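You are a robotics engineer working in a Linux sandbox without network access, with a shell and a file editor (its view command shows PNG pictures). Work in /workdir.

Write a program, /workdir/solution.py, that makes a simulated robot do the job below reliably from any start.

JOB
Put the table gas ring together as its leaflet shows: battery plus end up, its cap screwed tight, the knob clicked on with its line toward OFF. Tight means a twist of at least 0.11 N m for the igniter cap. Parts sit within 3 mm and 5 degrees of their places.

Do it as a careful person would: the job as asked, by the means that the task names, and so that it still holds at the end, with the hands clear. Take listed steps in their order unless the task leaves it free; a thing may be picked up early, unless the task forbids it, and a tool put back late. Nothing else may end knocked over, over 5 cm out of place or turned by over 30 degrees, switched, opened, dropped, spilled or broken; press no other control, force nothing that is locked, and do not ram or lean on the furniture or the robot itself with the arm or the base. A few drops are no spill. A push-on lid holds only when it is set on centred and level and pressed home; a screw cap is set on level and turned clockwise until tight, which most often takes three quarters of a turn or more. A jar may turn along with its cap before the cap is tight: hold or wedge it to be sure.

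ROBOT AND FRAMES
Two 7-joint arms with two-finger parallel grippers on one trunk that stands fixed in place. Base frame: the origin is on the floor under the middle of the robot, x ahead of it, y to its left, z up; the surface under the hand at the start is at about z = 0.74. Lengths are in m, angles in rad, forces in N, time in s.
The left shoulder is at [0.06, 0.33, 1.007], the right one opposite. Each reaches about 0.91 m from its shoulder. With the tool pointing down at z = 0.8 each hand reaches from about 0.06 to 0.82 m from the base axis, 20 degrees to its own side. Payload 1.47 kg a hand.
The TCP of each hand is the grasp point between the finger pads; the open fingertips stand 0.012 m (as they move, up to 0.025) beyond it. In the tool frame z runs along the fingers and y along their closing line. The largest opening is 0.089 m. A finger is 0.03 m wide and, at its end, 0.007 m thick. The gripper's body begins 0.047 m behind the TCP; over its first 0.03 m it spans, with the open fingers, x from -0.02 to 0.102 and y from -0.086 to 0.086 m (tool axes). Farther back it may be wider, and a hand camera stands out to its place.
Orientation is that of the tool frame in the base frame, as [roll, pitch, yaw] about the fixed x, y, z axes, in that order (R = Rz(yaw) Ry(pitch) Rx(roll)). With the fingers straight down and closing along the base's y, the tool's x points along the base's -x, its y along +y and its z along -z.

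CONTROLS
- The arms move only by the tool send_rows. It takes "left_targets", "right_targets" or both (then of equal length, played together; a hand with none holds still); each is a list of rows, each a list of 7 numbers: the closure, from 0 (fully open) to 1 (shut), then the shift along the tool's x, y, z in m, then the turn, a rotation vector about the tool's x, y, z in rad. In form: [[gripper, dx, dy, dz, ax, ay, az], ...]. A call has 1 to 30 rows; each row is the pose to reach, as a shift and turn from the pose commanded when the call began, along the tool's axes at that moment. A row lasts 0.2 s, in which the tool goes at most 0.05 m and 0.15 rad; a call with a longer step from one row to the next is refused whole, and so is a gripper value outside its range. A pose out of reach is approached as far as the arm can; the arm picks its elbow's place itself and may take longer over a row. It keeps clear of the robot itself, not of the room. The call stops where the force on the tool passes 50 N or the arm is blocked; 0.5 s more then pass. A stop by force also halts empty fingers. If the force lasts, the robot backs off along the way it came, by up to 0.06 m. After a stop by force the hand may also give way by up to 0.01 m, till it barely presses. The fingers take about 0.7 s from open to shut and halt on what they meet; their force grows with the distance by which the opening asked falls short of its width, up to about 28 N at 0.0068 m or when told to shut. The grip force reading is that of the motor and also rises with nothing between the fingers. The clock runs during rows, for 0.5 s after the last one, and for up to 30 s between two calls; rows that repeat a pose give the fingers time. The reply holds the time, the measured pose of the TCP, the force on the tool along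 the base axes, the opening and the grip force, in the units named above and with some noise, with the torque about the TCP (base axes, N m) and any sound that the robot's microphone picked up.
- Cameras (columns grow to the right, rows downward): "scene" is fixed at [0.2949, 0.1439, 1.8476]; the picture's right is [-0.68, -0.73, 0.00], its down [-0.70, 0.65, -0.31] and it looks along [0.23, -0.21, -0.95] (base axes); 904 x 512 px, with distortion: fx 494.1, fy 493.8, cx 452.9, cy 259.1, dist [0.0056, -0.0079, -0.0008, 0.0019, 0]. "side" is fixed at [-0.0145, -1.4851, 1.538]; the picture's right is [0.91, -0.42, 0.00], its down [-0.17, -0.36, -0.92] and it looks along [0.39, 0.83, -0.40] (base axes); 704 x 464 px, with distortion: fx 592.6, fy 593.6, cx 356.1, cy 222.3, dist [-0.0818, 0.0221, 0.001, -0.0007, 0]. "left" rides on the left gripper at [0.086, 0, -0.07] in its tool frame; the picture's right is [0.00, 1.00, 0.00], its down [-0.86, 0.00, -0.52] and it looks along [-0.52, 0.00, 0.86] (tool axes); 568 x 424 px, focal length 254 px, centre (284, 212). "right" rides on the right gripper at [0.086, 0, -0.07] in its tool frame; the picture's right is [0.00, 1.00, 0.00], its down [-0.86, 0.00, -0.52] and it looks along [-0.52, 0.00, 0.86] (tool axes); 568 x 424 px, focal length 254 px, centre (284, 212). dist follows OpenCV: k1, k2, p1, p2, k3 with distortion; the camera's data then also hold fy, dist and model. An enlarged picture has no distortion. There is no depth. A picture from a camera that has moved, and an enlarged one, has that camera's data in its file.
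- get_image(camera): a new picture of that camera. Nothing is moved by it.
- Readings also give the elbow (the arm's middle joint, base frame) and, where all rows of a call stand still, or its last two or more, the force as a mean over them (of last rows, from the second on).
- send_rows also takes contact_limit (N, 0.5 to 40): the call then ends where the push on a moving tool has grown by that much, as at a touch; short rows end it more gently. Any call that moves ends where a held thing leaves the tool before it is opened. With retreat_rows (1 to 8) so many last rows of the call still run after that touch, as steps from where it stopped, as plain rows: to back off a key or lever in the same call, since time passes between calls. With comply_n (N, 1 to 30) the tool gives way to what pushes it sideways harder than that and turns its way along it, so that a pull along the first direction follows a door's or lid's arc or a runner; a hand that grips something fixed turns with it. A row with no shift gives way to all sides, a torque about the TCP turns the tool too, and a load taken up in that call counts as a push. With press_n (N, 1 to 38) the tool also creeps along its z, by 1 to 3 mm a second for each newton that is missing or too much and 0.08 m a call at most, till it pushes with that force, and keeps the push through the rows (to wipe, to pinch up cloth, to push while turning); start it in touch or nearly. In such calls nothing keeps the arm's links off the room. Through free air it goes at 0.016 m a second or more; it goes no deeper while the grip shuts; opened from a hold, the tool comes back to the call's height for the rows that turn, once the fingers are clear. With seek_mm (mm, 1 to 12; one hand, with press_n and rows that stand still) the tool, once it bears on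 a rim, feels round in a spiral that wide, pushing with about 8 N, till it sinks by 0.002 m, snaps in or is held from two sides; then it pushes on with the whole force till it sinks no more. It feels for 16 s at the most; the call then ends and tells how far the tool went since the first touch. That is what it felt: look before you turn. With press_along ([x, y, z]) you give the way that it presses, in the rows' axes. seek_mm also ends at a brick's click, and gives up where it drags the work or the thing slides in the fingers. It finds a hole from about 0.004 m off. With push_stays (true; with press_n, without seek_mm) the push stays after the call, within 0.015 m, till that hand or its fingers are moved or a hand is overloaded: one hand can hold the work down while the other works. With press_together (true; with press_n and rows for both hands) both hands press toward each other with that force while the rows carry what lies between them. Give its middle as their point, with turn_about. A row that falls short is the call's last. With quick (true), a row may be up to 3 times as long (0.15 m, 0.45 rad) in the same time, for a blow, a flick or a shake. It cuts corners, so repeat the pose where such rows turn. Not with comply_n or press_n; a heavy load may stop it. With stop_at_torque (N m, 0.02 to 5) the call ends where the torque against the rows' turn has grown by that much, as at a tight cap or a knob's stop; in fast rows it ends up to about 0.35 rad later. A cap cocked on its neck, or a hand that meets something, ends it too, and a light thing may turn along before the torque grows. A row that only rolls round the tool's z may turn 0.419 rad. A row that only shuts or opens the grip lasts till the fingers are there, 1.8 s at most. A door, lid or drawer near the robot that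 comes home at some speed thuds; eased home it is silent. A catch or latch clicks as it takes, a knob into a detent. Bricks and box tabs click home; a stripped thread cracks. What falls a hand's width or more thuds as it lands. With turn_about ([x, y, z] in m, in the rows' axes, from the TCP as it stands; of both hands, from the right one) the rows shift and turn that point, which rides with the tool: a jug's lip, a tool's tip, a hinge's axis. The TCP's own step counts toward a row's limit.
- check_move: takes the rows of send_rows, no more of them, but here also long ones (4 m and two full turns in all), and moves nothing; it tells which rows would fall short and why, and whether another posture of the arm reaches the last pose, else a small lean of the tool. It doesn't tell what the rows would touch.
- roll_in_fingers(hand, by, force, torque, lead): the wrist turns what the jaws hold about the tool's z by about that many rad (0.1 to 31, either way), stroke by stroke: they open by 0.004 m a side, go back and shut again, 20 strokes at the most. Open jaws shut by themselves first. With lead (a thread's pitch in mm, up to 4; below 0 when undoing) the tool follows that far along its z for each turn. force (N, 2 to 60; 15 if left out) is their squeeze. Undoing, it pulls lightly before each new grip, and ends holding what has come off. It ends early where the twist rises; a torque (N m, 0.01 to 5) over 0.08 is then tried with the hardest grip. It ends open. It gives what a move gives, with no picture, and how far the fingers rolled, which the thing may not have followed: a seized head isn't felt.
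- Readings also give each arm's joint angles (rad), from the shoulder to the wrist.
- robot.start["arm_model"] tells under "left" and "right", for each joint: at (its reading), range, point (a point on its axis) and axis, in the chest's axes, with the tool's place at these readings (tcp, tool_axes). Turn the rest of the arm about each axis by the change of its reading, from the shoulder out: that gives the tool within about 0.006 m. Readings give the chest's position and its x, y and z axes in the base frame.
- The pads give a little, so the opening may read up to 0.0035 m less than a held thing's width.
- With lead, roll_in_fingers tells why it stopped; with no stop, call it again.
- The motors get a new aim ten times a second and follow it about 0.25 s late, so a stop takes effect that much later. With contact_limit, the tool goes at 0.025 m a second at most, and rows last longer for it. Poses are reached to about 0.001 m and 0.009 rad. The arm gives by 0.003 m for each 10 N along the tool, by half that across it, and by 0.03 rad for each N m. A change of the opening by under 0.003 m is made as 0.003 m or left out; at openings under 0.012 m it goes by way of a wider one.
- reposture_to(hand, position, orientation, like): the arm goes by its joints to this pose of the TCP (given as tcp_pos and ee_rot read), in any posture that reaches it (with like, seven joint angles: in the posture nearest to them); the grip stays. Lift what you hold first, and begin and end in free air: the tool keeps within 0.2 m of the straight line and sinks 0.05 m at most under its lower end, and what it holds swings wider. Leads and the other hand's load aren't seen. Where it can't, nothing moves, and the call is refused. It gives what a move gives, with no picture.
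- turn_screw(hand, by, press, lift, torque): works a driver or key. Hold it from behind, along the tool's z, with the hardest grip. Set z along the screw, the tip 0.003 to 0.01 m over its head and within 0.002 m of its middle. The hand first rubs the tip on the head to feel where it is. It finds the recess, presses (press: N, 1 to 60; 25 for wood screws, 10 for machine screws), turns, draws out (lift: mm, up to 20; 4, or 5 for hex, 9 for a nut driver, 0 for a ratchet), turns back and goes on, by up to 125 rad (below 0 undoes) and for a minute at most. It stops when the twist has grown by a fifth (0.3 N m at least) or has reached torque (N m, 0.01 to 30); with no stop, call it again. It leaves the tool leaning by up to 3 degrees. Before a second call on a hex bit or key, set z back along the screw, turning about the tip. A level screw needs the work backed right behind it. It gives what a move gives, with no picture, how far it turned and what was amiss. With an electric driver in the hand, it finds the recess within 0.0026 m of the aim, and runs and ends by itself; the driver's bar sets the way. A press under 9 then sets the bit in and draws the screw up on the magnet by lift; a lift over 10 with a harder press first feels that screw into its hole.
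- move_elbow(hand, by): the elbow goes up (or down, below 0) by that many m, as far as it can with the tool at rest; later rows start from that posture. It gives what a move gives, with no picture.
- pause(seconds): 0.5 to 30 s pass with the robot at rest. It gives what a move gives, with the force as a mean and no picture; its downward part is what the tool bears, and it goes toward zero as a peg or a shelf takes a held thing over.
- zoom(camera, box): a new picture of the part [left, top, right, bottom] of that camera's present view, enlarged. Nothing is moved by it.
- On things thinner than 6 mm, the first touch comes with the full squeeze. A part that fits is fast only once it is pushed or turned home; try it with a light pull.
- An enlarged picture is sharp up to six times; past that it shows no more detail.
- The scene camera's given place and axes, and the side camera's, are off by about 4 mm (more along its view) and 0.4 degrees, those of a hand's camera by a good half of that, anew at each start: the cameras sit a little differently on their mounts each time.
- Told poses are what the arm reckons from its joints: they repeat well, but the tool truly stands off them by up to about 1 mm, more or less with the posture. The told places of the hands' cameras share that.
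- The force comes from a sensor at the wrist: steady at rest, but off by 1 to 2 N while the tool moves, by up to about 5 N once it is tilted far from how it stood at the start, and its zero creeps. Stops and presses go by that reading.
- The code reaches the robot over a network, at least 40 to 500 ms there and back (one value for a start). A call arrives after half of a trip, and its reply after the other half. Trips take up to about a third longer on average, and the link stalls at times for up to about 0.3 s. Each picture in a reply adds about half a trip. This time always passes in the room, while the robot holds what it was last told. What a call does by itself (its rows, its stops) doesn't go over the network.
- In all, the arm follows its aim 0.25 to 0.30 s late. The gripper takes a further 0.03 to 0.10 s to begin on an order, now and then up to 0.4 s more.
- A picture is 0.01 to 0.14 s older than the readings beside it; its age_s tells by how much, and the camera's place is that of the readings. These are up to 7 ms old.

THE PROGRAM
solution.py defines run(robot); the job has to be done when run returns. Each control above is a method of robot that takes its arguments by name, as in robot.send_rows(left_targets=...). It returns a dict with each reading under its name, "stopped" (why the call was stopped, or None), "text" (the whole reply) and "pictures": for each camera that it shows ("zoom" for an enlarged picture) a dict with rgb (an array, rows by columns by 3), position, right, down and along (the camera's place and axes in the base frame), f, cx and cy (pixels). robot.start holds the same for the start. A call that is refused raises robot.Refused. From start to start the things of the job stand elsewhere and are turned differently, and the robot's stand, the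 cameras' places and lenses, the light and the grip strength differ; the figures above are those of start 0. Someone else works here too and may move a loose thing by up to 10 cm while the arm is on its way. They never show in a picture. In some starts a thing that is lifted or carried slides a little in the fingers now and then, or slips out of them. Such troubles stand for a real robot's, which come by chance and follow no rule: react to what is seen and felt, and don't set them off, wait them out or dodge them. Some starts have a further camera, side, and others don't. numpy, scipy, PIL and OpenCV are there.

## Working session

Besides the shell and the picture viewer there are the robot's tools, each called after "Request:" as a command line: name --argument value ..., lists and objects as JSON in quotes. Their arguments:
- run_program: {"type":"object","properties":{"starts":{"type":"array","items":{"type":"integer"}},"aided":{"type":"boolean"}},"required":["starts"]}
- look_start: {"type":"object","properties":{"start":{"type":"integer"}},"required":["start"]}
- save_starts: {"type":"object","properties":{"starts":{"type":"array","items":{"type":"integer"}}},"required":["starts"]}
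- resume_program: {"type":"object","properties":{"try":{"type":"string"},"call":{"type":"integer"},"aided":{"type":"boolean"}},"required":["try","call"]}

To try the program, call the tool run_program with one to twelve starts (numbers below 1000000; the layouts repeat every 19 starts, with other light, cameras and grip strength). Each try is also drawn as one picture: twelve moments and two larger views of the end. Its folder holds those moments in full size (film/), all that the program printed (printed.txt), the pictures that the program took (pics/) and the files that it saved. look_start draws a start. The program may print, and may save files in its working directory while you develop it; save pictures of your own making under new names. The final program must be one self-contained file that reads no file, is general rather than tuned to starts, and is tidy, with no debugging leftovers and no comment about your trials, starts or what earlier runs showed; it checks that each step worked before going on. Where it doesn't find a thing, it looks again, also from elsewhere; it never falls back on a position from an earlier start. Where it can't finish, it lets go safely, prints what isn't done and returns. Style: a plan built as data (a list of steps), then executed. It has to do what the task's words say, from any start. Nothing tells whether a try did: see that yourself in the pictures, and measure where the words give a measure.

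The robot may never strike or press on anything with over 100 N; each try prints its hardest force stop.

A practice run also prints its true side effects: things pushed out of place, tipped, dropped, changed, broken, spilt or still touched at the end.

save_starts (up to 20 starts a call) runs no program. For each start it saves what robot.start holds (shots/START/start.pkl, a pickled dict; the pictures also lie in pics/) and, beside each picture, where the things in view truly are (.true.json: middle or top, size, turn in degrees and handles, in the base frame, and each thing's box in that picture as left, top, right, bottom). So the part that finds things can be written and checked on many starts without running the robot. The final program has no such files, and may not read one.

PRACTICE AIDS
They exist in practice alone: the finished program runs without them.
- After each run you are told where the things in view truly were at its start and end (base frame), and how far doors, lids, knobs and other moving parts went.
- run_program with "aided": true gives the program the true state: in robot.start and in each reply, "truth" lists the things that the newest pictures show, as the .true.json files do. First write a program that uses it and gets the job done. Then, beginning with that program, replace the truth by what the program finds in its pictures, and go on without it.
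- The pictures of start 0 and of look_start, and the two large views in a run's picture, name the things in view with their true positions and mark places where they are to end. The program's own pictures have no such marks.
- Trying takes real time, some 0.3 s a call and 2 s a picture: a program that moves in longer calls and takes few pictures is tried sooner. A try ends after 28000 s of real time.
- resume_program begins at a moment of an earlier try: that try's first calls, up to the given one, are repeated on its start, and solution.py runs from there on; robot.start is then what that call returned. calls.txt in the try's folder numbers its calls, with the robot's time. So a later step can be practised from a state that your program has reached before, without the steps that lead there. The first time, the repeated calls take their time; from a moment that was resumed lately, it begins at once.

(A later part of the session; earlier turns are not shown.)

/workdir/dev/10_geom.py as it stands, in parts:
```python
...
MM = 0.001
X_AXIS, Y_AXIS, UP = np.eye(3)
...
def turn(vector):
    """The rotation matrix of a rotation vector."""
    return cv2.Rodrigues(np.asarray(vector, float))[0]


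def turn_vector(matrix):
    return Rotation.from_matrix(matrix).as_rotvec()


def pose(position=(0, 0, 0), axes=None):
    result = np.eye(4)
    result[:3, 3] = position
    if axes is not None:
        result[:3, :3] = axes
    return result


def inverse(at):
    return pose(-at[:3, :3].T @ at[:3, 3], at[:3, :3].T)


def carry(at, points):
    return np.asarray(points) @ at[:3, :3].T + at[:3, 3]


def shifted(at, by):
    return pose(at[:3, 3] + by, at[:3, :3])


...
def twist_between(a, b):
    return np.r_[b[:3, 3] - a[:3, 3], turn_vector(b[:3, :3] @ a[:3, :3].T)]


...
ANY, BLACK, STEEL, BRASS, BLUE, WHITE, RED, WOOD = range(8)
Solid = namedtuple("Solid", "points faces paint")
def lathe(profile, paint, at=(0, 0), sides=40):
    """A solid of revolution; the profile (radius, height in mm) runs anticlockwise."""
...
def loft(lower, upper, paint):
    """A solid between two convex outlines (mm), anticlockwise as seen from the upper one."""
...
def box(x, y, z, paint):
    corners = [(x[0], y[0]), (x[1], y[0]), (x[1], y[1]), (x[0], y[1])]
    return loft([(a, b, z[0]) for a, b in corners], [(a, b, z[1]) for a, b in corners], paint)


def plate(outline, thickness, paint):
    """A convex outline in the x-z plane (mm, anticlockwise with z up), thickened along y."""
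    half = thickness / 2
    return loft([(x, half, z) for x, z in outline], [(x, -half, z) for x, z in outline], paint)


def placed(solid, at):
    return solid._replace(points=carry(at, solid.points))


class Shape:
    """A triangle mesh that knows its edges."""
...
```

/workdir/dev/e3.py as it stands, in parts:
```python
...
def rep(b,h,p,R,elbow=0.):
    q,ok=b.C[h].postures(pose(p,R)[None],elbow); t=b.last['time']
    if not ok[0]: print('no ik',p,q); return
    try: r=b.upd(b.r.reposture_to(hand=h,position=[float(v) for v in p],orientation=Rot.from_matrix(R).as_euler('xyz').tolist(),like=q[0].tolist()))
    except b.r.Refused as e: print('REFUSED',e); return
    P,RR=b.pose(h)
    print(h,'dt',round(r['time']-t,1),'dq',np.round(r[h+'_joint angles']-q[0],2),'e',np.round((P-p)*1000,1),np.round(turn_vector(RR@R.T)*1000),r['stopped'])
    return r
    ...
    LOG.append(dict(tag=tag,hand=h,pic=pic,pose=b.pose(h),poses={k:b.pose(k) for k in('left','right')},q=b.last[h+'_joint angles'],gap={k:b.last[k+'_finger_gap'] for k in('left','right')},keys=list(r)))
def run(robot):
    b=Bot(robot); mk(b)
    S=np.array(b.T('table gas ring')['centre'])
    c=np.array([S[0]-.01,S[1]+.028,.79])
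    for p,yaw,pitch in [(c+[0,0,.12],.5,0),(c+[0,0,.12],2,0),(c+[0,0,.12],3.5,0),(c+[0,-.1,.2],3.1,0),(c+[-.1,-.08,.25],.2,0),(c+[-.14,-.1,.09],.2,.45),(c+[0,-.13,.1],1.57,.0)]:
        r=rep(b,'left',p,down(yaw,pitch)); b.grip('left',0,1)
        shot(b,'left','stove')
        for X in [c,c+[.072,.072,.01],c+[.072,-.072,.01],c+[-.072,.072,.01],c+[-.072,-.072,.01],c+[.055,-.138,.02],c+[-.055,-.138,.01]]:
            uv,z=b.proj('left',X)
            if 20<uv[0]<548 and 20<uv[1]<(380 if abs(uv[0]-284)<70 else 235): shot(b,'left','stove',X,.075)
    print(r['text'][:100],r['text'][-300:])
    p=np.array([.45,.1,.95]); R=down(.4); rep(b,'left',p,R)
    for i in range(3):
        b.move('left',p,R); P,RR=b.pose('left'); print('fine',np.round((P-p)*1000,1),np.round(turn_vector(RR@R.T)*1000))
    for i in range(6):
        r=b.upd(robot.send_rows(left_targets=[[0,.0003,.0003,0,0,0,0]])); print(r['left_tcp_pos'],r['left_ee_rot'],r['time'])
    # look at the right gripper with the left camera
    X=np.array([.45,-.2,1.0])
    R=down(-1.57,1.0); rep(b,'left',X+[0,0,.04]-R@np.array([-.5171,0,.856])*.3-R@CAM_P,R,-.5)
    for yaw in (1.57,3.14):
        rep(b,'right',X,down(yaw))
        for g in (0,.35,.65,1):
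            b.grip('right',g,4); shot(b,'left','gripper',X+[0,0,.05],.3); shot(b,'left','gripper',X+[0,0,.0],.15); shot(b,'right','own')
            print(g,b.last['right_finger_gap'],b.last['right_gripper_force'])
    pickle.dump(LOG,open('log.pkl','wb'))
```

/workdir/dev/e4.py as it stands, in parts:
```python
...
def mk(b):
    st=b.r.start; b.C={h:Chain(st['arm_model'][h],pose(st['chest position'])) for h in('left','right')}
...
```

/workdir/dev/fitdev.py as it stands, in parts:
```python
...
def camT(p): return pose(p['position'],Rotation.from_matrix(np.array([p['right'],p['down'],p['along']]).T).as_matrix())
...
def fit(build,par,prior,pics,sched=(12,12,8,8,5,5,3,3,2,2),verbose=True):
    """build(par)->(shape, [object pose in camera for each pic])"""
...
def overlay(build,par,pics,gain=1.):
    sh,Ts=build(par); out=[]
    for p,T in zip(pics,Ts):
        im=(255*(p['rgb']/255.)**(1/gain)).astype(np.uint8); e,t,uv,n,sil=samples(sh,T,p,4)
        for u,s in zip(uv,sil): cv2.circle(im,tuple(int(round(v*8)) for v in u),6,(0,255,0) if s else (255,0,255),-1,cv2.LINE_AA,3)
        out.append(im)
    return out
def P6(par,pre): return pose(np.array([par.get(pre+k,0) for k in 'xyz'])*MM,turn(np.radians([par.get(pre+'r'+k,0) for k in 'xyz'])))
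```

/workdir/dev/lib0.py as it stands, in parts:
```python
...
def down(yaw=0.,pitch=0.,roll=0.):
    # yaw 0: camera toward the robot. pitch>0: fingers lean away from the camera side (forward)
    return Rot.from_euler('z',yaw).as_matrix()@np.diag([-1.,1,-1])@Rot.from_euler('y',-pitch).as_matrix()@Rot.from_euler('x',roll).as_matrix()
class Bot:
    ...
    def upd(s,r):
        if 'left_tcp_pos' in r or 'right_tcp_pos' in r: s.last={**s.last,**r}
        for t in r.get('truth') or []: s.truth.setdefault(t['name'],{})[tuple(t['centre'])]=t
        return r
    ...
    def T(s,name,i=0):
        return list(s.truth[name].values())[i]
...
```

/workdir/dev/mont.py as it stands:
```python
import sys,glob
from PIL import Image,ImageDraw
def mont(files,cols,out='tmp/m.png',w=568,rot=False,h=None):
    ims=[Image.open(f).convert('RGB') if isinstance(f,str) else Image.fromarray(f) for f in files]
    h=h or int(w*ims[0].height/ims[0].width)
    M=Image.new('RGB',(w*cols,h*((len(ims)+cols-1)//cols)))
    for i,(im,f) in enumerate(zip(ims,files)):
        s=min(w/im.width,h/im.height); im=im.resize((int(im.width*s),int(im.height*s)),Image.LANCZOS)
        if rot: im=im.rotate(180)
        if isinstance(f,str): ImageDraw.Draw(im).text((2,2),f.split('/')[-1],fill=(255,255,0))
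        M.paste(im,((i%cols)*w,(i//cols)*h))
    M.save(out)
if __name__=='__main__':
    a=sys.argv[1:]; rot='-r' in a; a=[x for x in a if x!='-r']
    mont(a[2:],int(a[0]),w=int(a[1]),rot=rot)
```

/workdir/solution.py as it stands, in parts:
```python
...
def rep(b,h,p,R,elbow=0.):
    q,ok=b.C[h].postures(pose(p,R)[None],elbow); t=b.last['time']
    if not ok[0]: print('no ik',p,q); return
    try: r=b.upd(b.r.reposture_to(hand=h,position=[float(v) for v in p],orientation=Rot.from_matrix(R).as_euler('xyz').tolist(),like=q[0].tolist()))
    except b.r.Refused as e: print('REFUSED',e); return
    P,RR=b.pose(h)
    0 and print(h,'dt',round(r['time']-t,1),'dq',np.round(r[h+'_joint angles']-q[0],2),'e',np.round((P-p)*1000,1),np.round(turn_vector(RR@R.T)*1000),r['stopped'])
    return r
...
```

View /workdir/tmp/m.png

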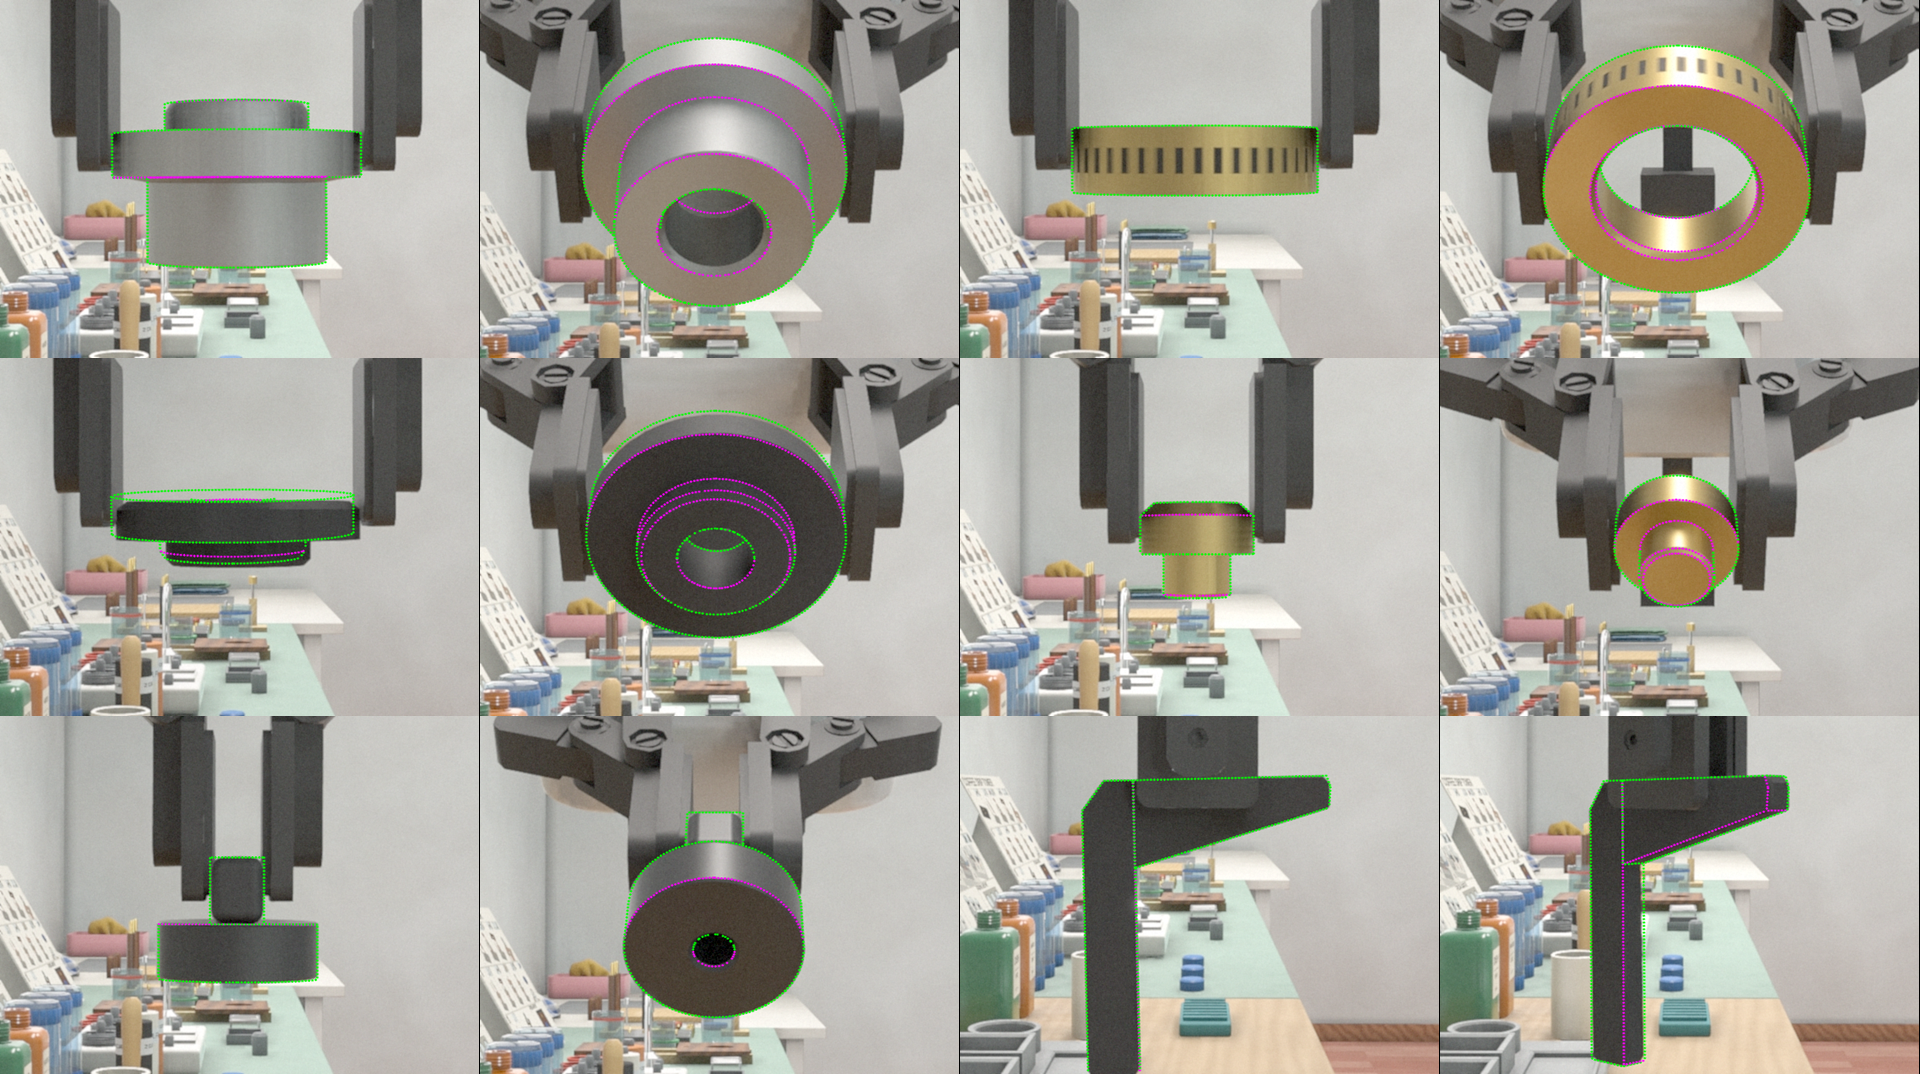

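```bash
cd /workdir; cat > dev/15_parts.py <<'E'


# ---------------------------------------------------------------- the kit (sizes in mm)

PLATE_Z, SOCKET_TOP, SOCKET_RING = 55, 73, 101
TUBE_AT, SHAFT_AT = (52, -134), (-52, -134)
SOCKETS = [pose(axes=turn(UP * np.radians(a))) @ pose((SOCKET_RING * MM, 0, PLATE_Z * MM)) for a in (45, 135, 225, 315)]


def socket(at, length, width, height, paint):
    """Four chamfered walls round a pot support's foot."""
    walls = [(7.35, length / 2, width), (4.35, width / 2, 14.7)] * 2
    return [placed(plate([(i, 0), (o, 0), (o, height), (i + 1.5, height), (i, height - 1.5)], span, paint),
                   at @ pose(axes=turn(UP * k * np.pi / 2))) for k, (i, o, span) in enumerate(walls)]


STOVE = Shape(
    box((-96, 96), (-161, 101), (54, PLATE_Z), STEEL),
    lathe([(0, 55), (23.5, 55), (23.5, 56.5), (22, 58), (0, 58)], STEEL),
    lathe([(0, 58), (9.9, 58), (9.9, 74), (8, 77), (0, 77)], BRASS, sides=24),
    lathe([(7.6, 55), (11.45, 55), (11.45, 86), (10.1, 88), (9.3, 88), (7.6, 85.5)], BLACK, TUBE_AT, 24),
    lathe([(0, 55), (8, 55), (8, 56.2), (0, 56.2)], BLACK, SHAFT_AT, 24),
    lathe([(0, 56.2), (4, 56.2), (4, 67.2), (3, 69), (0, 69)], BRASS, SHAFT_AT, 16),
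    *[wall for at in SOCKETS for wall in socket(at, 22.6, 16.6, SOCKET_TOP - PLATE_Z, BLACK)])
BODY = Shape(lathe([(12, 0), (20.9, 0), (20.9, 19.6), (29, 19.6), (29, 29.8), (16.9, 29.8), (16.9, 34.8), (15.4, 36.8),
                    (0, 36.8), (0, 20), (10.5, 20), (10.5, 2)], STEEL))
FLAME_RING = Shape(lathe([(18.9, 0), (29, 0), (29, 15), (18.9, 15), (17.5, 13.5), (17.5, 1.5)], BRASS))
BURNER_CAP = Shape(lathe([(8.4, 0), (15.6, 0), (17, 1.6), (17, 6), (28.5, 6), (28.5, 13.5), (26.6, 15), (10, 15),
                          (8.4, 13.2)], BLACK))
CROWN = Shape(lathe([(0, 0), (7, 0), (7.9, 1), (7.9, 10.1), (13.4, 10.1), (13.4, 19), (10.3, 22), (0, 22)], BRASS,
                    sides=32))
SUPPORT = Shape(plate([(-6, 0), (6, 0), (7, 1), (7, 72), (1, 80), (-7, 80), (-7, 1)], 8, BLACK),
                plate([(-7, 56.5), (-7, 80), (-59, 80), (-59.8, 78), (-59.8, 71.5)], 8, BLACK))
E
cat > /tmp/i.py <<'E'
exec(open('/workdir/dev/fitdev.py').read()); exec(open('/workdir/dev/15_parts.py').read())
L=pickle.load(open('runs/004_start0/log.pkl','rb')); pics=[l['pic'] for l in L if l['tag']=='stove']
b=lambda q:(STOVE,[inverse(camT(p)@P6(q,'c'))@pose((.63,.04,.74))@P6(q,'s') for p in pics])
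pr={**{'c'+k:3 for k in'xyz'},**{'cr'+k:.3 for k in'xyz'},'sx':1,'sy':1,'srz':.1}
q=fit(b,{k:0 for k in pr},pr,pics,(16,16,12,12,8,6,4,3,2)); E_={'left':P6(q,'c'),'right':pose()}
out=[]
def go(name,mk,par,fixed,T,show=(0,1),free='xy',ps=1.):
    S=[l for l in L if l['tag']==name]; pics=[l['pic'] for l in S]; K=list(par)
    def build(q):
        return Shape(*mk(q)),[inverse(camT(l['pic'])@E_[l['hand']]@P6(q,'c'))@pose(T[:3,3])@P6(q,'o')@pose(axes=T[:3,:3]) for i,l in enumerate(S)]
    pr={'o'+k:2 for k in (free if isinstance(free,list) else list(free))}
    if S[0]['hand']=='right': pr.update({'c'+k:2 for k in'xyz'})
    par.update({k:0 for k in pr})
    print(name); par=fit(build,par,pr,pics,(12,12,8,6),verbose=False)
    pr.update({k:ps for k in K if k not in fixed}); par=fit(build,par,pr,pics,(6,6,4,4,3,2,2),verbose=False)
    print({k:round(float(v),2) for k,v in par.items()})
    o=overlay(build,par,pics,1.5); out.extend(o[i] for i in show)
go('drip pan',lambda q:[lathe([(q['b'],0),(q['r0'],0),(q['R'],q['H']),(q['R1'],q['H']),(q['R2'],q['t']),(q['g3'],q['t']),(q['g2'],q['gh']),(q['g1'],q['gh']),(q['g0'],q['t']),(q['b'],q['t'])],STEEL,sides=64)],
  dict(b=24.5,r0=78,R=80,H=17,R1=77.5,R2=75.5,t=2,g3=54,g2=52.5,g1=51,g0=51,gh=6),['H'],pose((.674,.287,.74)))
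go('wind shield ring',lambda q:[lathe([(q['r'],0),(q['R'],0),(q['R'],q['H']),(q['r'],q['H'])],STEEL,sides=64)],dict(r=55,R=58,H=40),['H'],pose((.478,.303,.74)),(0,))
a=np.radians(-109-90); ax=np.array([np.cos(a),np.sin(a),0]); R=np.array([UP,np.cross(ax,UP),ax]).T
go('igniter cap',lambda q:[lathe([(12,0),(q['R'],0),(q['R'],q['h1']),(q['r1'],q['h2']),(q['rb'],q['h2']),(q['rb'],q['H']),(0,q['H']),(0,30),(12,30)],BLACK)],dict(R=15.1,h1=35.5,r1=13,h2=38,rb=8.5,H=41),[],pose(np.array([.524,.191,.755])-ax*.0205,R),(1,2),['x','y','rz'])
go('battery',lambda q:[lathe([(0,0),(q['R'],0),(q['R'],q['h1']),(q['R'],q['h2']),(q['r'],q['h2']),(q['r'],q['H']),(0,q['H'])],[1,BLUE,BRASS,1,1,1,1])],dict(R=7,h1=35,h2=48.5,r=2.7,H=50),[],pose((.46,-.25,.74)),(1,))
go('wooden cell stand',lambda q:[box((-q['a'],q['a']),(-q['b'],q['b']),(0,q['h']),WOOD),lathe([(q['r'],q['h']),(q['R'],q['h']),(q['R'],q['H']),(q['r'],q['H'])],WOOD)],dict(a=22,b=25,h=4,r=8,R=14,H=20),[],pose((.465,-.04,.74)),(1,))
go('gas knob',lambda q:[lathe([(4.3,0),(q['R'],0),(q['R'],q['h']),(0,q['h']),(0,12),(4.3,12)],BLACK),box((-q['l'],q['l']),(-q['w'],q['w']),(q['h'],q['H']),BLACK),box((q['a'],q['b']),(-q['c'],q['c']),(q['H'],q['H']+.2),WHITE)],dict(R=18.6,h=13,l=18,w=6,H=27.5,a=3,b=15,c=1.3),[],pose((.444,-.145,.74),turn(UP*np.radians(-74))),(0,1),['x','y','rz'])
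def blk(q):
    so=[box((q['x0'],q['x1']),(-q['l'],q['l']),(0,q['h']),WOOD)]
    for k in range(4):
        at=pose((q['sx']*MM,(k-1.5)*.052,q['h']*MM)); so+=socket(at,q['sl'],q['sw'],q['H']-q['h'],WOOD)
        so.append(Solid(carry(at@pose((q['px']*MM,0,0),turn(Y_AXIS*np.radians(q['lean']))),SUPPORT.points),SUPPORT.faces,SUPPORT.paint))
    return so
go('support',blk,dict(x0=-45,x1=45,l=105,h=10,H=28,sx=22,sl=21,sw=15,px=0,lean=-3),[],pose((.726,-.263,.74),turn(UP*np.radians(-3))),(0,1,2),['x','y','rz'],1.5)
mont(out,4,w=480,rot=True)
E
python3 /tmp/i.py
```

```text
cx=-0.41(0.14) cy=-0.15(0.03) cz=0.74(0.01) crx=-0.12(0.01) cry=0.01(0.05) crz=0.04(0.08) sx=0.12(0.04) sy=-0.27(0.01) srz=-0.13(0.09) rms 0.74
drip pan
{'b': 24.4, 'r0': 76.72, 'R': 79.83, 'H': 17.0, 'R1': 76.69, 'R2': 73.78, 't': 2.83, 'g3': 53.7, 'g2': 51.97, 'g1': 51.12, 'g0': 51.21, 'gh': 7.73, 'ox': -0.15, 'oy': -0.9}
wind shield ring
{'r': 54.71, 'R': 57.89, 'H': 40.0, 'ox': 0.13, 'oy': -0.22}
igniter cap
{'R': 15.28, 'h1': 35.44, 'r1': 12.91, 'h2': 37.28, 'rb': 8.48, 'H': 40.37, 'ox': -0.94, 'oy': -0.27, 'orz': -0.02}
battery
{'R': 7.13, 'h1': 34.07, 'h2': 48.11, 'r': 2.78, 'H': 49.57, 'ox': -2.4, 'oy': -0.02, 'cx': 0.04, 'cy': -2.93, 'cz': 0.69}
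wooden cell stand
{'a': 22.02, 'b': 24.94, 'h': 4.55, 'r': 7.99, 'R': 14.11, 'H': 20.0, 'ox': -0.56, 'oy': 0.14, 'cx': -0.15, 'cy': -1.0, 'cz': -0.01}
gas knob
{'R': 18.98, 'h': 13.31, 'l': 17.7, 'w': 6.01, 'H': 26.16, 'a': 3.13, 'b': 16.17, 'c': 1.33, 'ox': -0.26, 'oy': 0.11, 'orz': 0.89, 'cx': -0.22, 'cy': -0.71, 'cz': -0.77}
support
{'x0': -45.11, 'x1': 43.82, 'l': 105.01, 'h': 9.03, 'H': 27.11, 'sx': 22.94, 'sl': 22.53, 'sw': 16.78, 'px': -0.12, 'lean': -2.94, 'ox': -0.46, 'oy': 0.33, 'orz': 0.57, 'cx': -0.28, 'cy': -1.23, 'cz': 1.55}
```

View /workdir/tmp/m.png

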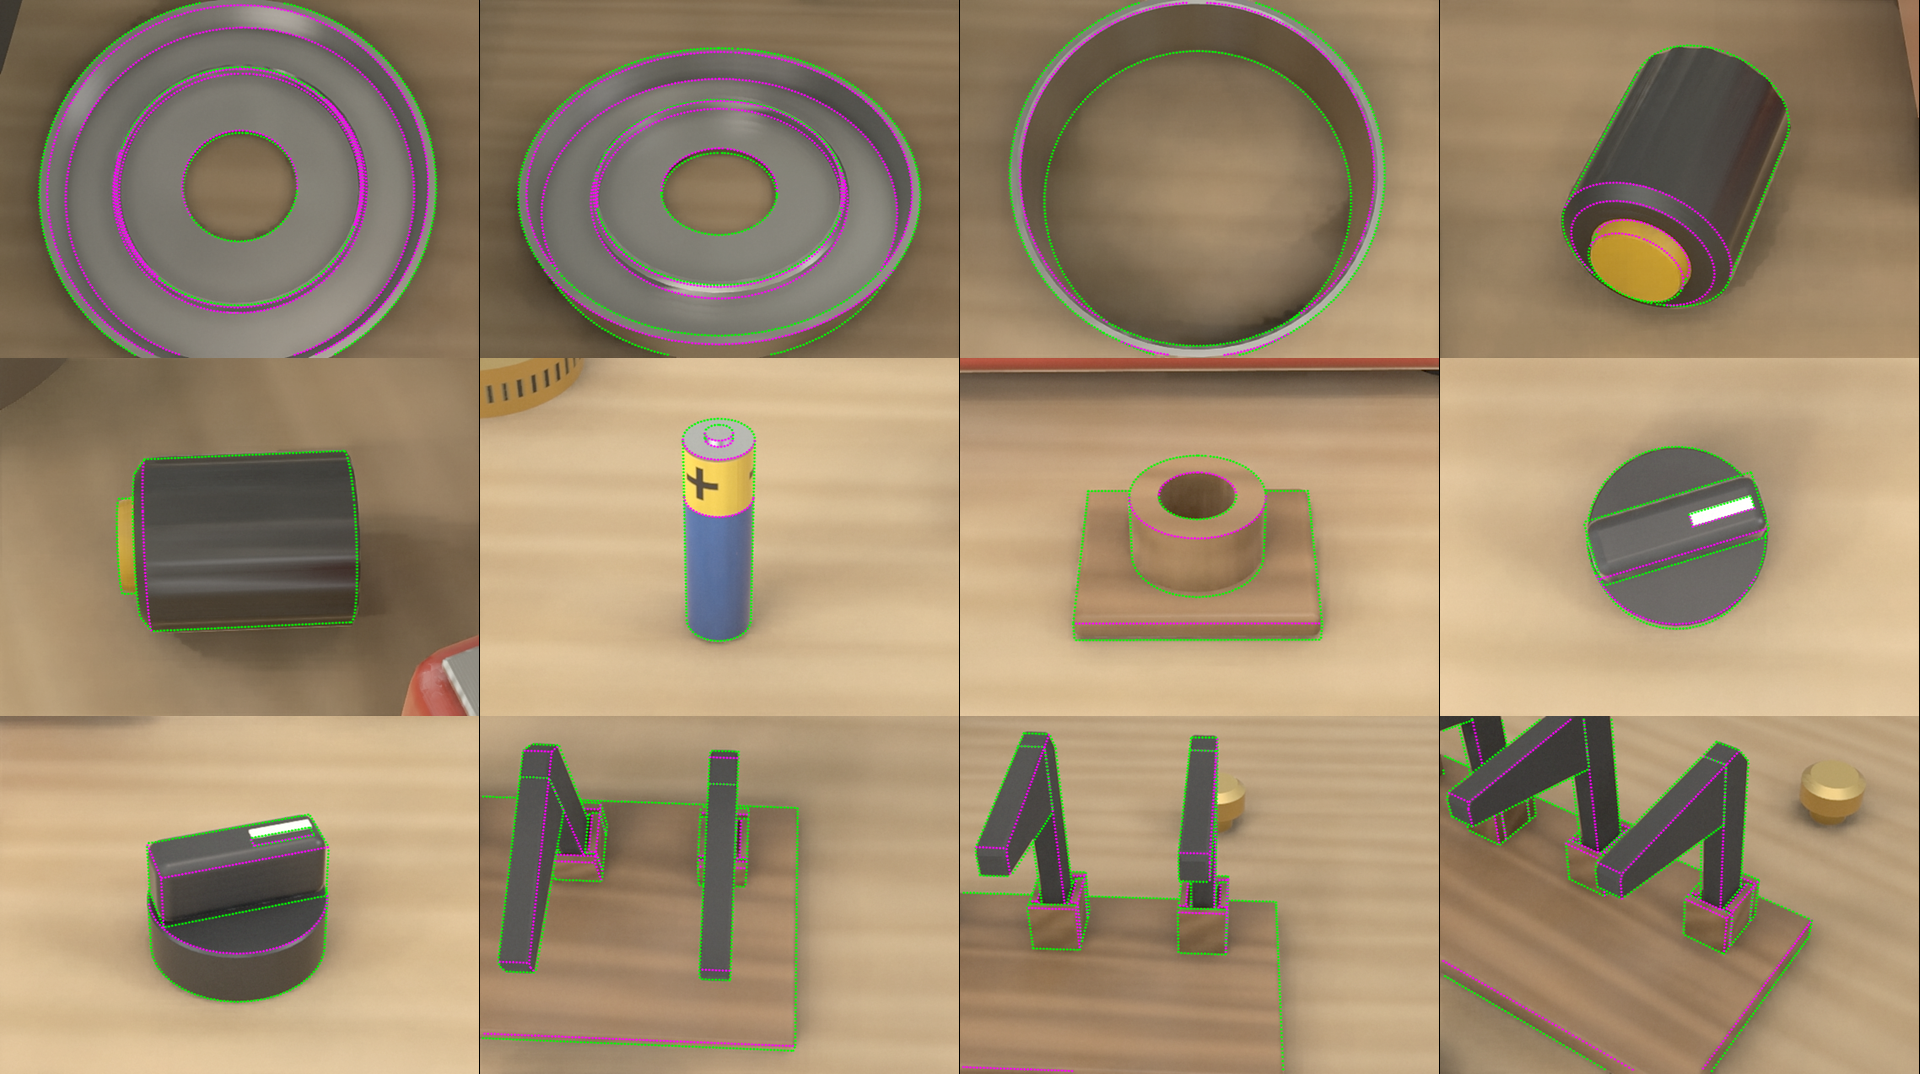

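```bash
cd /workdir; cat >> dev/15_parts.py <<'E'
PAN = Shape(lathe([(24.3, 0), (77, 0), (80, 17), (76.8, 17), (73.9, 2.8), (54, 2.8), (54, 5.5), (52.2, 7.7), (51.1, 7.7),
                   (51.1, 2.8), (24.3, 2.8)], STEEL, sides=56))
SHIELD = Shape(lathe([(54.7, 0), (58, 0), (58, 40), (54.7, 40)], [ANY, ANY, STEEL, ANY], sides=56))
BATTERY = Shape(lathe([(0, 0), (7.1, 0), (7.1, 34.3), (7.1, 48.4), (2.8, 48.4), (2.8, 49.9), (0, 49.9)],
                      [STEEL, BLUE, BRASS, STEEL, STEEL, STEEL, STEEL], sides=24))
IGNITER_CAP = Shape(lathe([(12, 0), (15.2, 0), (15.2, 35.6), (12.9, 37.5), (8.5, 37.5), (8.5, 40.6), (0, 40.6), (0, 32),
                           (12, 32)], [BLACK] * 4 + [BRASS] * 2 + [BLACK] * 3, sides=32))
KNOB = Shape(lathe([(4.3, 0), (18.8, 0), (18.8, 13), (0, 13), (0, 12), (4.3, 12)], BLACK),
             loft([(-17.6, -6, 13), (17.6, -6, 13), (17.6, 6, 13), (-17.6, 6, 13)],
                  [(-17.4, -5.8, 26.8), (17.4, -5.8, 26.8), (17.4, 5.8, 26.8), (-17.4, 5.8, 26.8)], BLACK),
             box((3.1, 16.1), (-1.35, 1.35), (26.8, 27.6), WHITE))
CELL_STAND = Shape(box((-22, 22), (-25, 25), (0, 4.6), WOOD), lathe([(8, 4.6), (14, 4.6), (14, 20), (8, 20)], WOOD))
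SLOTS = [pose((23 * MM, y * MM, 9.5 * MM)) for y in (78, 26, -26, -78)]
BLOCK = Shape(box((-44.5, 44.5), (-105, 105), (0, 9.5), WOOD),
              *[wall for at in SLOTS for wall in socket(at, 22.6, 16.6, 18, WOOD)])
E
python3 - <<'E'
s=open('/workdir/dev/e3.py').read()
s=s[:s.index('def run')].replace("    print(h,'dt'","    0 and print(h,'dt'")
s+='''
def run(robot):
    b=Bot(robot); mk(b); h='right'; rng=np.random.default_rng(0); out=[]
    def go(aim,T,n,tag,**kw):
        d=inverse(aim)@T; rows=[[0,*(d[:3,3]*k/n).tolist(),*(turn_vector(d[:3,:3])*k/n).tolist()] for k in range(1,n+1)]
        b.upd(robot.send_rows(right_targets=rows,**kw)); rec(T,tag); return T
    def rec(T,tag): out.append((tag,T,pose(*b.pose(h)),b.last['right_joint angles'],b.last['right_wrist_force'],b.last['time']))
    for i in range(12):
        T=pose([rng.uniform(.5,.65),rng.uniform(-.1,.05),1.0],down(rng.uniform(1,2.5))) if i else pose([.5,-.1,1.],down(1.))
        rep(b,h,T[:3,3],T[:3,:3]); rec(T,'rep'); a=T
        a=go(a,a,5,'wait')
        a=go(a,shifted(a,np.r_[rng.normal(0,.001,2),-.02]),3,'down')
        for k in range(3): a=go(a,shifted(a,[0,0,-.004]),2,'slow%d'%k,contact_limit=10)
        for k in range(6): a=go(a,shifted(a,np.r_[rng.normal(0,.0005,2),0]),1,'small')
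        for k in range(2):
            a=go(a,shifted(a,[.004,.004,.004]),1,'off'); a=go(a,shifted(a,[-.004,-.004,-.004]),2,'back%d'%k)
    pickle.dump(out,open('log.pkl','wb'))
'''
open('/workdir/dev/e5.py','w').write(s)
E
cat dev/10_geom.py dev/30_chain.py dev/lib0.py dev/e5.py > solution.py
```

```text
(no output)
```

Request:
run_program --starts '[8]'

```text
start 8: the program ran to its end; ended at 285 s after 192 calls; force stops 0; side effects: none; picture: runs/007_start8/film.png
truly, at the start (base frame, m): drip pan middle [0.633, 0.365, 0.748], turned -162.0 degrees; burner body middle [0.481, -0.091, 0.758], turned -92.0 degrees; brass flame ring middle [0.562, -0.234, 0.747], turned -18.0 degrees; black burner cap middle [0.394, 0.152, 0.747], turned -12.0 degrees; small brass crown middle [0.567, -0.151, 0.751], turned -89.0 degrees; wind shield ring middle [0.438, 0.405, 0.76], turned -100.0 degrees; pot support middle [0.673, -0.088, 0.789], turned 2.0 degrees; pot support middle [0.675, -0.14, 0.789], turned 2.0 degrees; pot support middle [0.677, -0.192, 0.789], turned 2.0 degrees; pot support middle [0.679, -0.244, 0.789], turned 2.0 degrees; battery middle [0.446, -0.183, 0.765], turned 107.0 degrees; igniter cap middle [0.4, -0.051, 0.755], turned 148.0 degrees; gas knob middle [0.499, -0.338, 0.754], turned 170.0 degrees; table gas ring middle [0.591, 0.11, 0.784], turned -90.0 degrees; wooden cell stand middle [0.415, 0.06, 0.75], turned -90.0 degrees; wooden drying block middle [0.681, -0.165, 0.754], turned -88.0 degrees
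truly, at the end (base frame, m): drip pan middle [0.633, 0.365, 0.748], turned -162.0 degrees; burner body middle [0.481, -0.091, 0.758], turned -92.0 degrees; brass flame ring middle [0.562, -0.234, 0.747], turned -18.0 degrees; black burner cap middle [0.394, 0.152, 0.747], turned -12.0 degrees; small brass crown middle [0.567, -0.151, 0.751], turned -89.0 degrees; wind shield ring middle [0.438, 0.405, 0.76], turned -100.0 degrees; pot support middle [0.673, -0.088, 0.789], turned 2.0 degrees; pot support middle [0.675, -0.14, 0.789], turned 2.0 degrees; pot support middle [0.677, -0.192, 0.789], turned 2.0 degrees; pot support middle [0.679, -0.244, 0.789], turned 2.0 degrees; battery middle [0.446, -0.183, 0.765], turned 107.0 degrees; igniter cap middle [0.4, -0.051, 0.755], turned 148.0 degrees; gas knob middle [0.499, -0.338, 0.754], turned 170.0 degrees; table gas ring middle [0.591, 0.11, 0.784], turned -90.0 degrees; wooden drying block middle [0.681, -0.165, 0.754], turned -88.0 degrees; gas ring leaflet middle [0.887, 0.1, 0.873], turned -91.0 degrees
```

```bash
cd /workdir; cat > /tmp/j.py <<'E'
exec(open('/workdir/dev/fitdev.py').read())
import glob
o=pickle.load(open(sorted(glob.glob('runs/*'))[-1]+'/log.pkl','rb'))
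D={}
for t in o: D.setdefault(t[0],[]).append(twist_between(t[1],t[2])*1000)
for k,v in D.items(): print(k,np.mean(v,0).round(2),np.std(v,0).round(2))
for t in o[16:48]: print(t[0],(twist_between(t[1],t[2])*1000).round(1),((t[2][:3,3]*1000)%100).round(1),t[3],t[4])
E
python3 /tmp/j.py
```

```text
rep [-0.08 -0.1   0.27  0.64 -0.3   0.15] [0.21 0.38 0.24 2.43 2.8  2.21]
wait [-0.14  0.08  0.07  0.2  -0.11  0.65] [0.18 0.26 0.2  2.28 2.01 2.13]
down [-0.06 -0.1  -0.12 -0.23  0.58  0.32] [0.28 0.22 0.23 1.96 2.   2.1 ]
slow0 [ 0.07  0.   -0.04 -0.12  0.42  0.57] [0.21 0.25 0.22 2.06 1.57 2.2 ]
slow1 [ 0.07  0.08 -0.11  0.15  0.33  0.57] [0.2  0.23 0.19 2.23 2.08 2.2 ]
slow2 [ 0.02 -0.1  -0.13 -0.09  0.5   0.57] [0.24 0.19 0.26 2.25 2.3  2.2 ]
small [ 0.01  0.05  0.07  0.1  -0.03  0.53] [0.32 0.35 0.2  2.16 1.91 2.19]
off [-0.37 -0.   -0.25 -0.19  0.62  0.65] [0.29 0.31 0.35 1.83 1.78 2.34]
back0 [-0.03 -0.17  0.12  0.27 -0.03  0.48] [0.17 0.36 0.31 2.11 2.07 2.35]
back1 [-0.02 -0.14  0.06  0.15 -0.04  0.32] [0.21 0.24 0.36 2.05 1.89 2.1 ]
rep [0.4 0.1 0.2 1.9 3.8 0.8] [ 9.8 26.4  0.2] [0.435, 0.473, 0.003, 1.311, 0.0, 1.36, 1.283] [0.0, -0.1, 0.0]
wait [-0.  -0.   0.1  0.4  2.5 -1.2] [ 9.4 26.3  0.1] [0.435, 0.471, 0.003, 1.314, 0.0, 1.358, 1.285] [-0.1, -0.1, 0.0]
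down [ 0.2 -0.4  0.   0.4  2.5 -1.2] [ 9.3 26.4 80. ] [0.435, 0.473, 0.003, 1.368, 0.0, 1.302, 1.285] [0.0, -0.1, 0.0]
slow0 [ 0.5 -0.2  0.2  0.4  2.5 -1.2] [ 9.6 26.6 76.2] [0.435, 0.475, 0.003, 1.377, 0.0, 1.292, 1.285] [-0.1, 0.0, 0.0]
slow1 [-0.2  0.3 -0.1  1.9  3.8 -1.2] [ 8.9 27.1 71.9] [0.435, 0.473, 0.003, 1.391, 0.0, 1.279, 1.286] [0.0, -0.1, 0.0]
slow2 [-0.4 -0.2 -0.8  1.9  3.8 -1.2] [ 8.7 26.6 67.2] [0.435, 0.475, 0.003, 1.403, 0.0, 1.267, 1.285] [-0.1, -0.1, -0.1]
small [-0.1 -0.2 -0.3  0.4  2.5 -1.2] [ 9.6 26.5 67.7] [0.435, 0.476, 0.002, 1.398, 0.002, 1.269, 1.285] [-0.2, -0.1, 0.0]
small [ 0.5  0.  -0.1  0.4  2.5 -1.2] [10.8 26.4 67.9] [0.433, 0.48, 0.002, 1.393, 0.002, 1.271, 1.283] [-0.1, -0.1, 0.0]
small [ 0.2 -0.3 -0.3  0.4  2.5 -1.2] [10.7 26.5 67.7] [0.433, 0.48, 0.002, 1.393, 0.002, 1.271, 1.283] [-0.1, -0.3, 0.1]
small [ 0.1  0.1 -0.3  0.4  2.5 -1.2] [10.7 26.5 67.7] [0.433, 0.48, 0.002, 1.393, 0.002, 1.271, 1.283] [0.0, -0.2, 0.1]
small [ 0.6  0.3 -0.3  0.4  2.5 -1.2] [10.7 26.5 67.7] [0.433, 0.48, 0.002, 1.393, 0.002, 1.271, 1.283] [-0.1, -0.1, 0.1]
small [-0.  -0.4 -0.3  0.4  2.5 -1.2] [10.2 25.3 67.7] [0.433, 0.476, 0.002, 1.398, 0.002, 1.269, 1.281] [-0.2, 0.0, 0.0]
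off [-0.3 -0.3 -0.5  0.4  2.5 -1.2] [13.9 29.4 71.5] [0.435, 0.496, 0.003, 1.358, 0.0, 1.29, 1.285] [-0.3, -0.2, 0.1]
back0 [-0.  -0.3  0.   1.9  3.8 -1.2] [10.2 25.4 68. ] [0.433, 0.476, 0.002, 1.398, 0.002, 1.271, 1.281] [0.2, 0.0, -0.1]
off [ 0.2 -0.2  0.4  0.4  2.5 -1.2] [14.4 29.5 72.4] [0.435, 0.497, 0.003, 1.353, 0.0, 1.293, 1.286] [-0.2, -0.1, -0.1]
back1 [-0.  -0.3  0.   0.4  2.5 -1.2] [10.2 25.4 68. ] [0.433, 0.476, 0.002, 1.396, 0.002, 1.271, 1.281] [-0.1, -0.1, 0.1]
rep [-0.1  0.3  0.2  2.7 -4.9  1.4] [58.2 20.6  0.2] [0.482, 0.276, -0.017, 1.597, 0.005, 1.264, 1.52] [-0.2, 0.0, 0.0]
wait [ 0.1  0.4 -0.2  1.8 -3.1  3.4] [58.4 20.7 99.8] [0.48, 0.279, -0.017, 1.593, 0.005, 1.267, 1.518] [0.1, 0.0, -0.1]
down [ 0.   0.1 -0.2  0.8 -1.4  3.4] [58.6 20.7 79.8] [0.48, 0.288, -0.017, 1.639, 0.007, 1.213, 1.518] [-0.1, -0.1, 0.0]
slow0 [ 0.  -0.  -0.3  0.8 -1.4  3.4] [58.6 20.6 75.7] [0.48, 0.29, -0.017, 1.649, 0.007, 1.201, 1.518] [-0.2, -0.2, 0.0]
slow1 [ 0.3  0.2  0.   1.8 -3.1  3.4] [58.9 20.8 72. ] [0.48, 0.291, -0.017, 1.656, 0.007, 1.19, 1.517] [-0.1, -0.1, 0.0]
slow2 [ 0.2  0.1 -0.1  1.8 -3.1  3.4] [58.8 20.7 67.9] [0.48, 0.295, -0.017, 1.663, 0.007, 1.182, 1.517] [0.0, 0.0, -0.1]
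small [ 0.6  0.2  0.1  1.8 -3.1  3.4] [58.8 20.8 68.1] [0.48, 0.293, -0.017, 1.663, 0.007, 1.182, 1.517] [-0.1, 0.0, -0.2]
small [ 0.2 -0.5  0.   1.8 -3.1  3.4] [58.8 20.8 68. ] [0.48, 0.293, -0.017, 1.663, 0.007, 1.182, 1.517] [0.0, 0.0, -0.2]
small [ 0.  -0.1  0.1  1.8 -3.1  3.4] [58.  22.  68.1] [0.482, 0.293, -0.016, 1.665, 0.005, 1.182, 1.52] [0.0, 0.0, -0.2]
small [-0.2  0.1  0.2  1.8 -3.1  3.4] [58.5 22.5 68.2] [0.482, 0.295, -0.016, 1.662, 0.005, 1.182, 1.522] [0.0, 0.1, -0.1]
small [-0.2  0.8 -0.1  1.8 -3.1  3.4] [58.6 23.1 67.9] [0.482, 0.297, -0.016, 1.662, 0.005, 1.182, 1.522] [0.0, -0.1, -0.1]
small [ 0.1 -0.6  0.2  1.8 -3.1  3.4] [59.6 22.7 68.2] [0.482, 0.3, -0.016, 1.656, 0.005, 1.183, 1.52] [0.0, -0.1, -0.1]
off [-0.3  0.2  0.   0.8 -1.4  3.4] [63.2 27.5 72. ] [0.485, 0.318, -0.014, 1.62, 0.005, 1.201, 1.525] [-0.1, 0.1, -0.2]
back0 [ 0.3 -0.5 -0.2  1.8 -3.1  3.4] [59.8 22.8 67.8] [0.482, 0.3, -0.016, 1.656, 0.005, 1.182, 1.52] [0.0, 0.1, -0.1]
off [-0.7  0.1 -0.4  0.8 -1.4  3.4] [62.8 27.4 71.6] [0.485, 0.318, -0.014, 1.621, 0.005, 1.201, 1.525] [0.1, 0.0, -0.1]
back1 [-0.1 -0.4 -0.5  1.8 -3.1  3.4] [59.4 22.9 67.5] [0.482, 0.3, -0.016, 1.658, 0.005, 1.182, 1.522] [0.2, -0.2, -0.3]
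```

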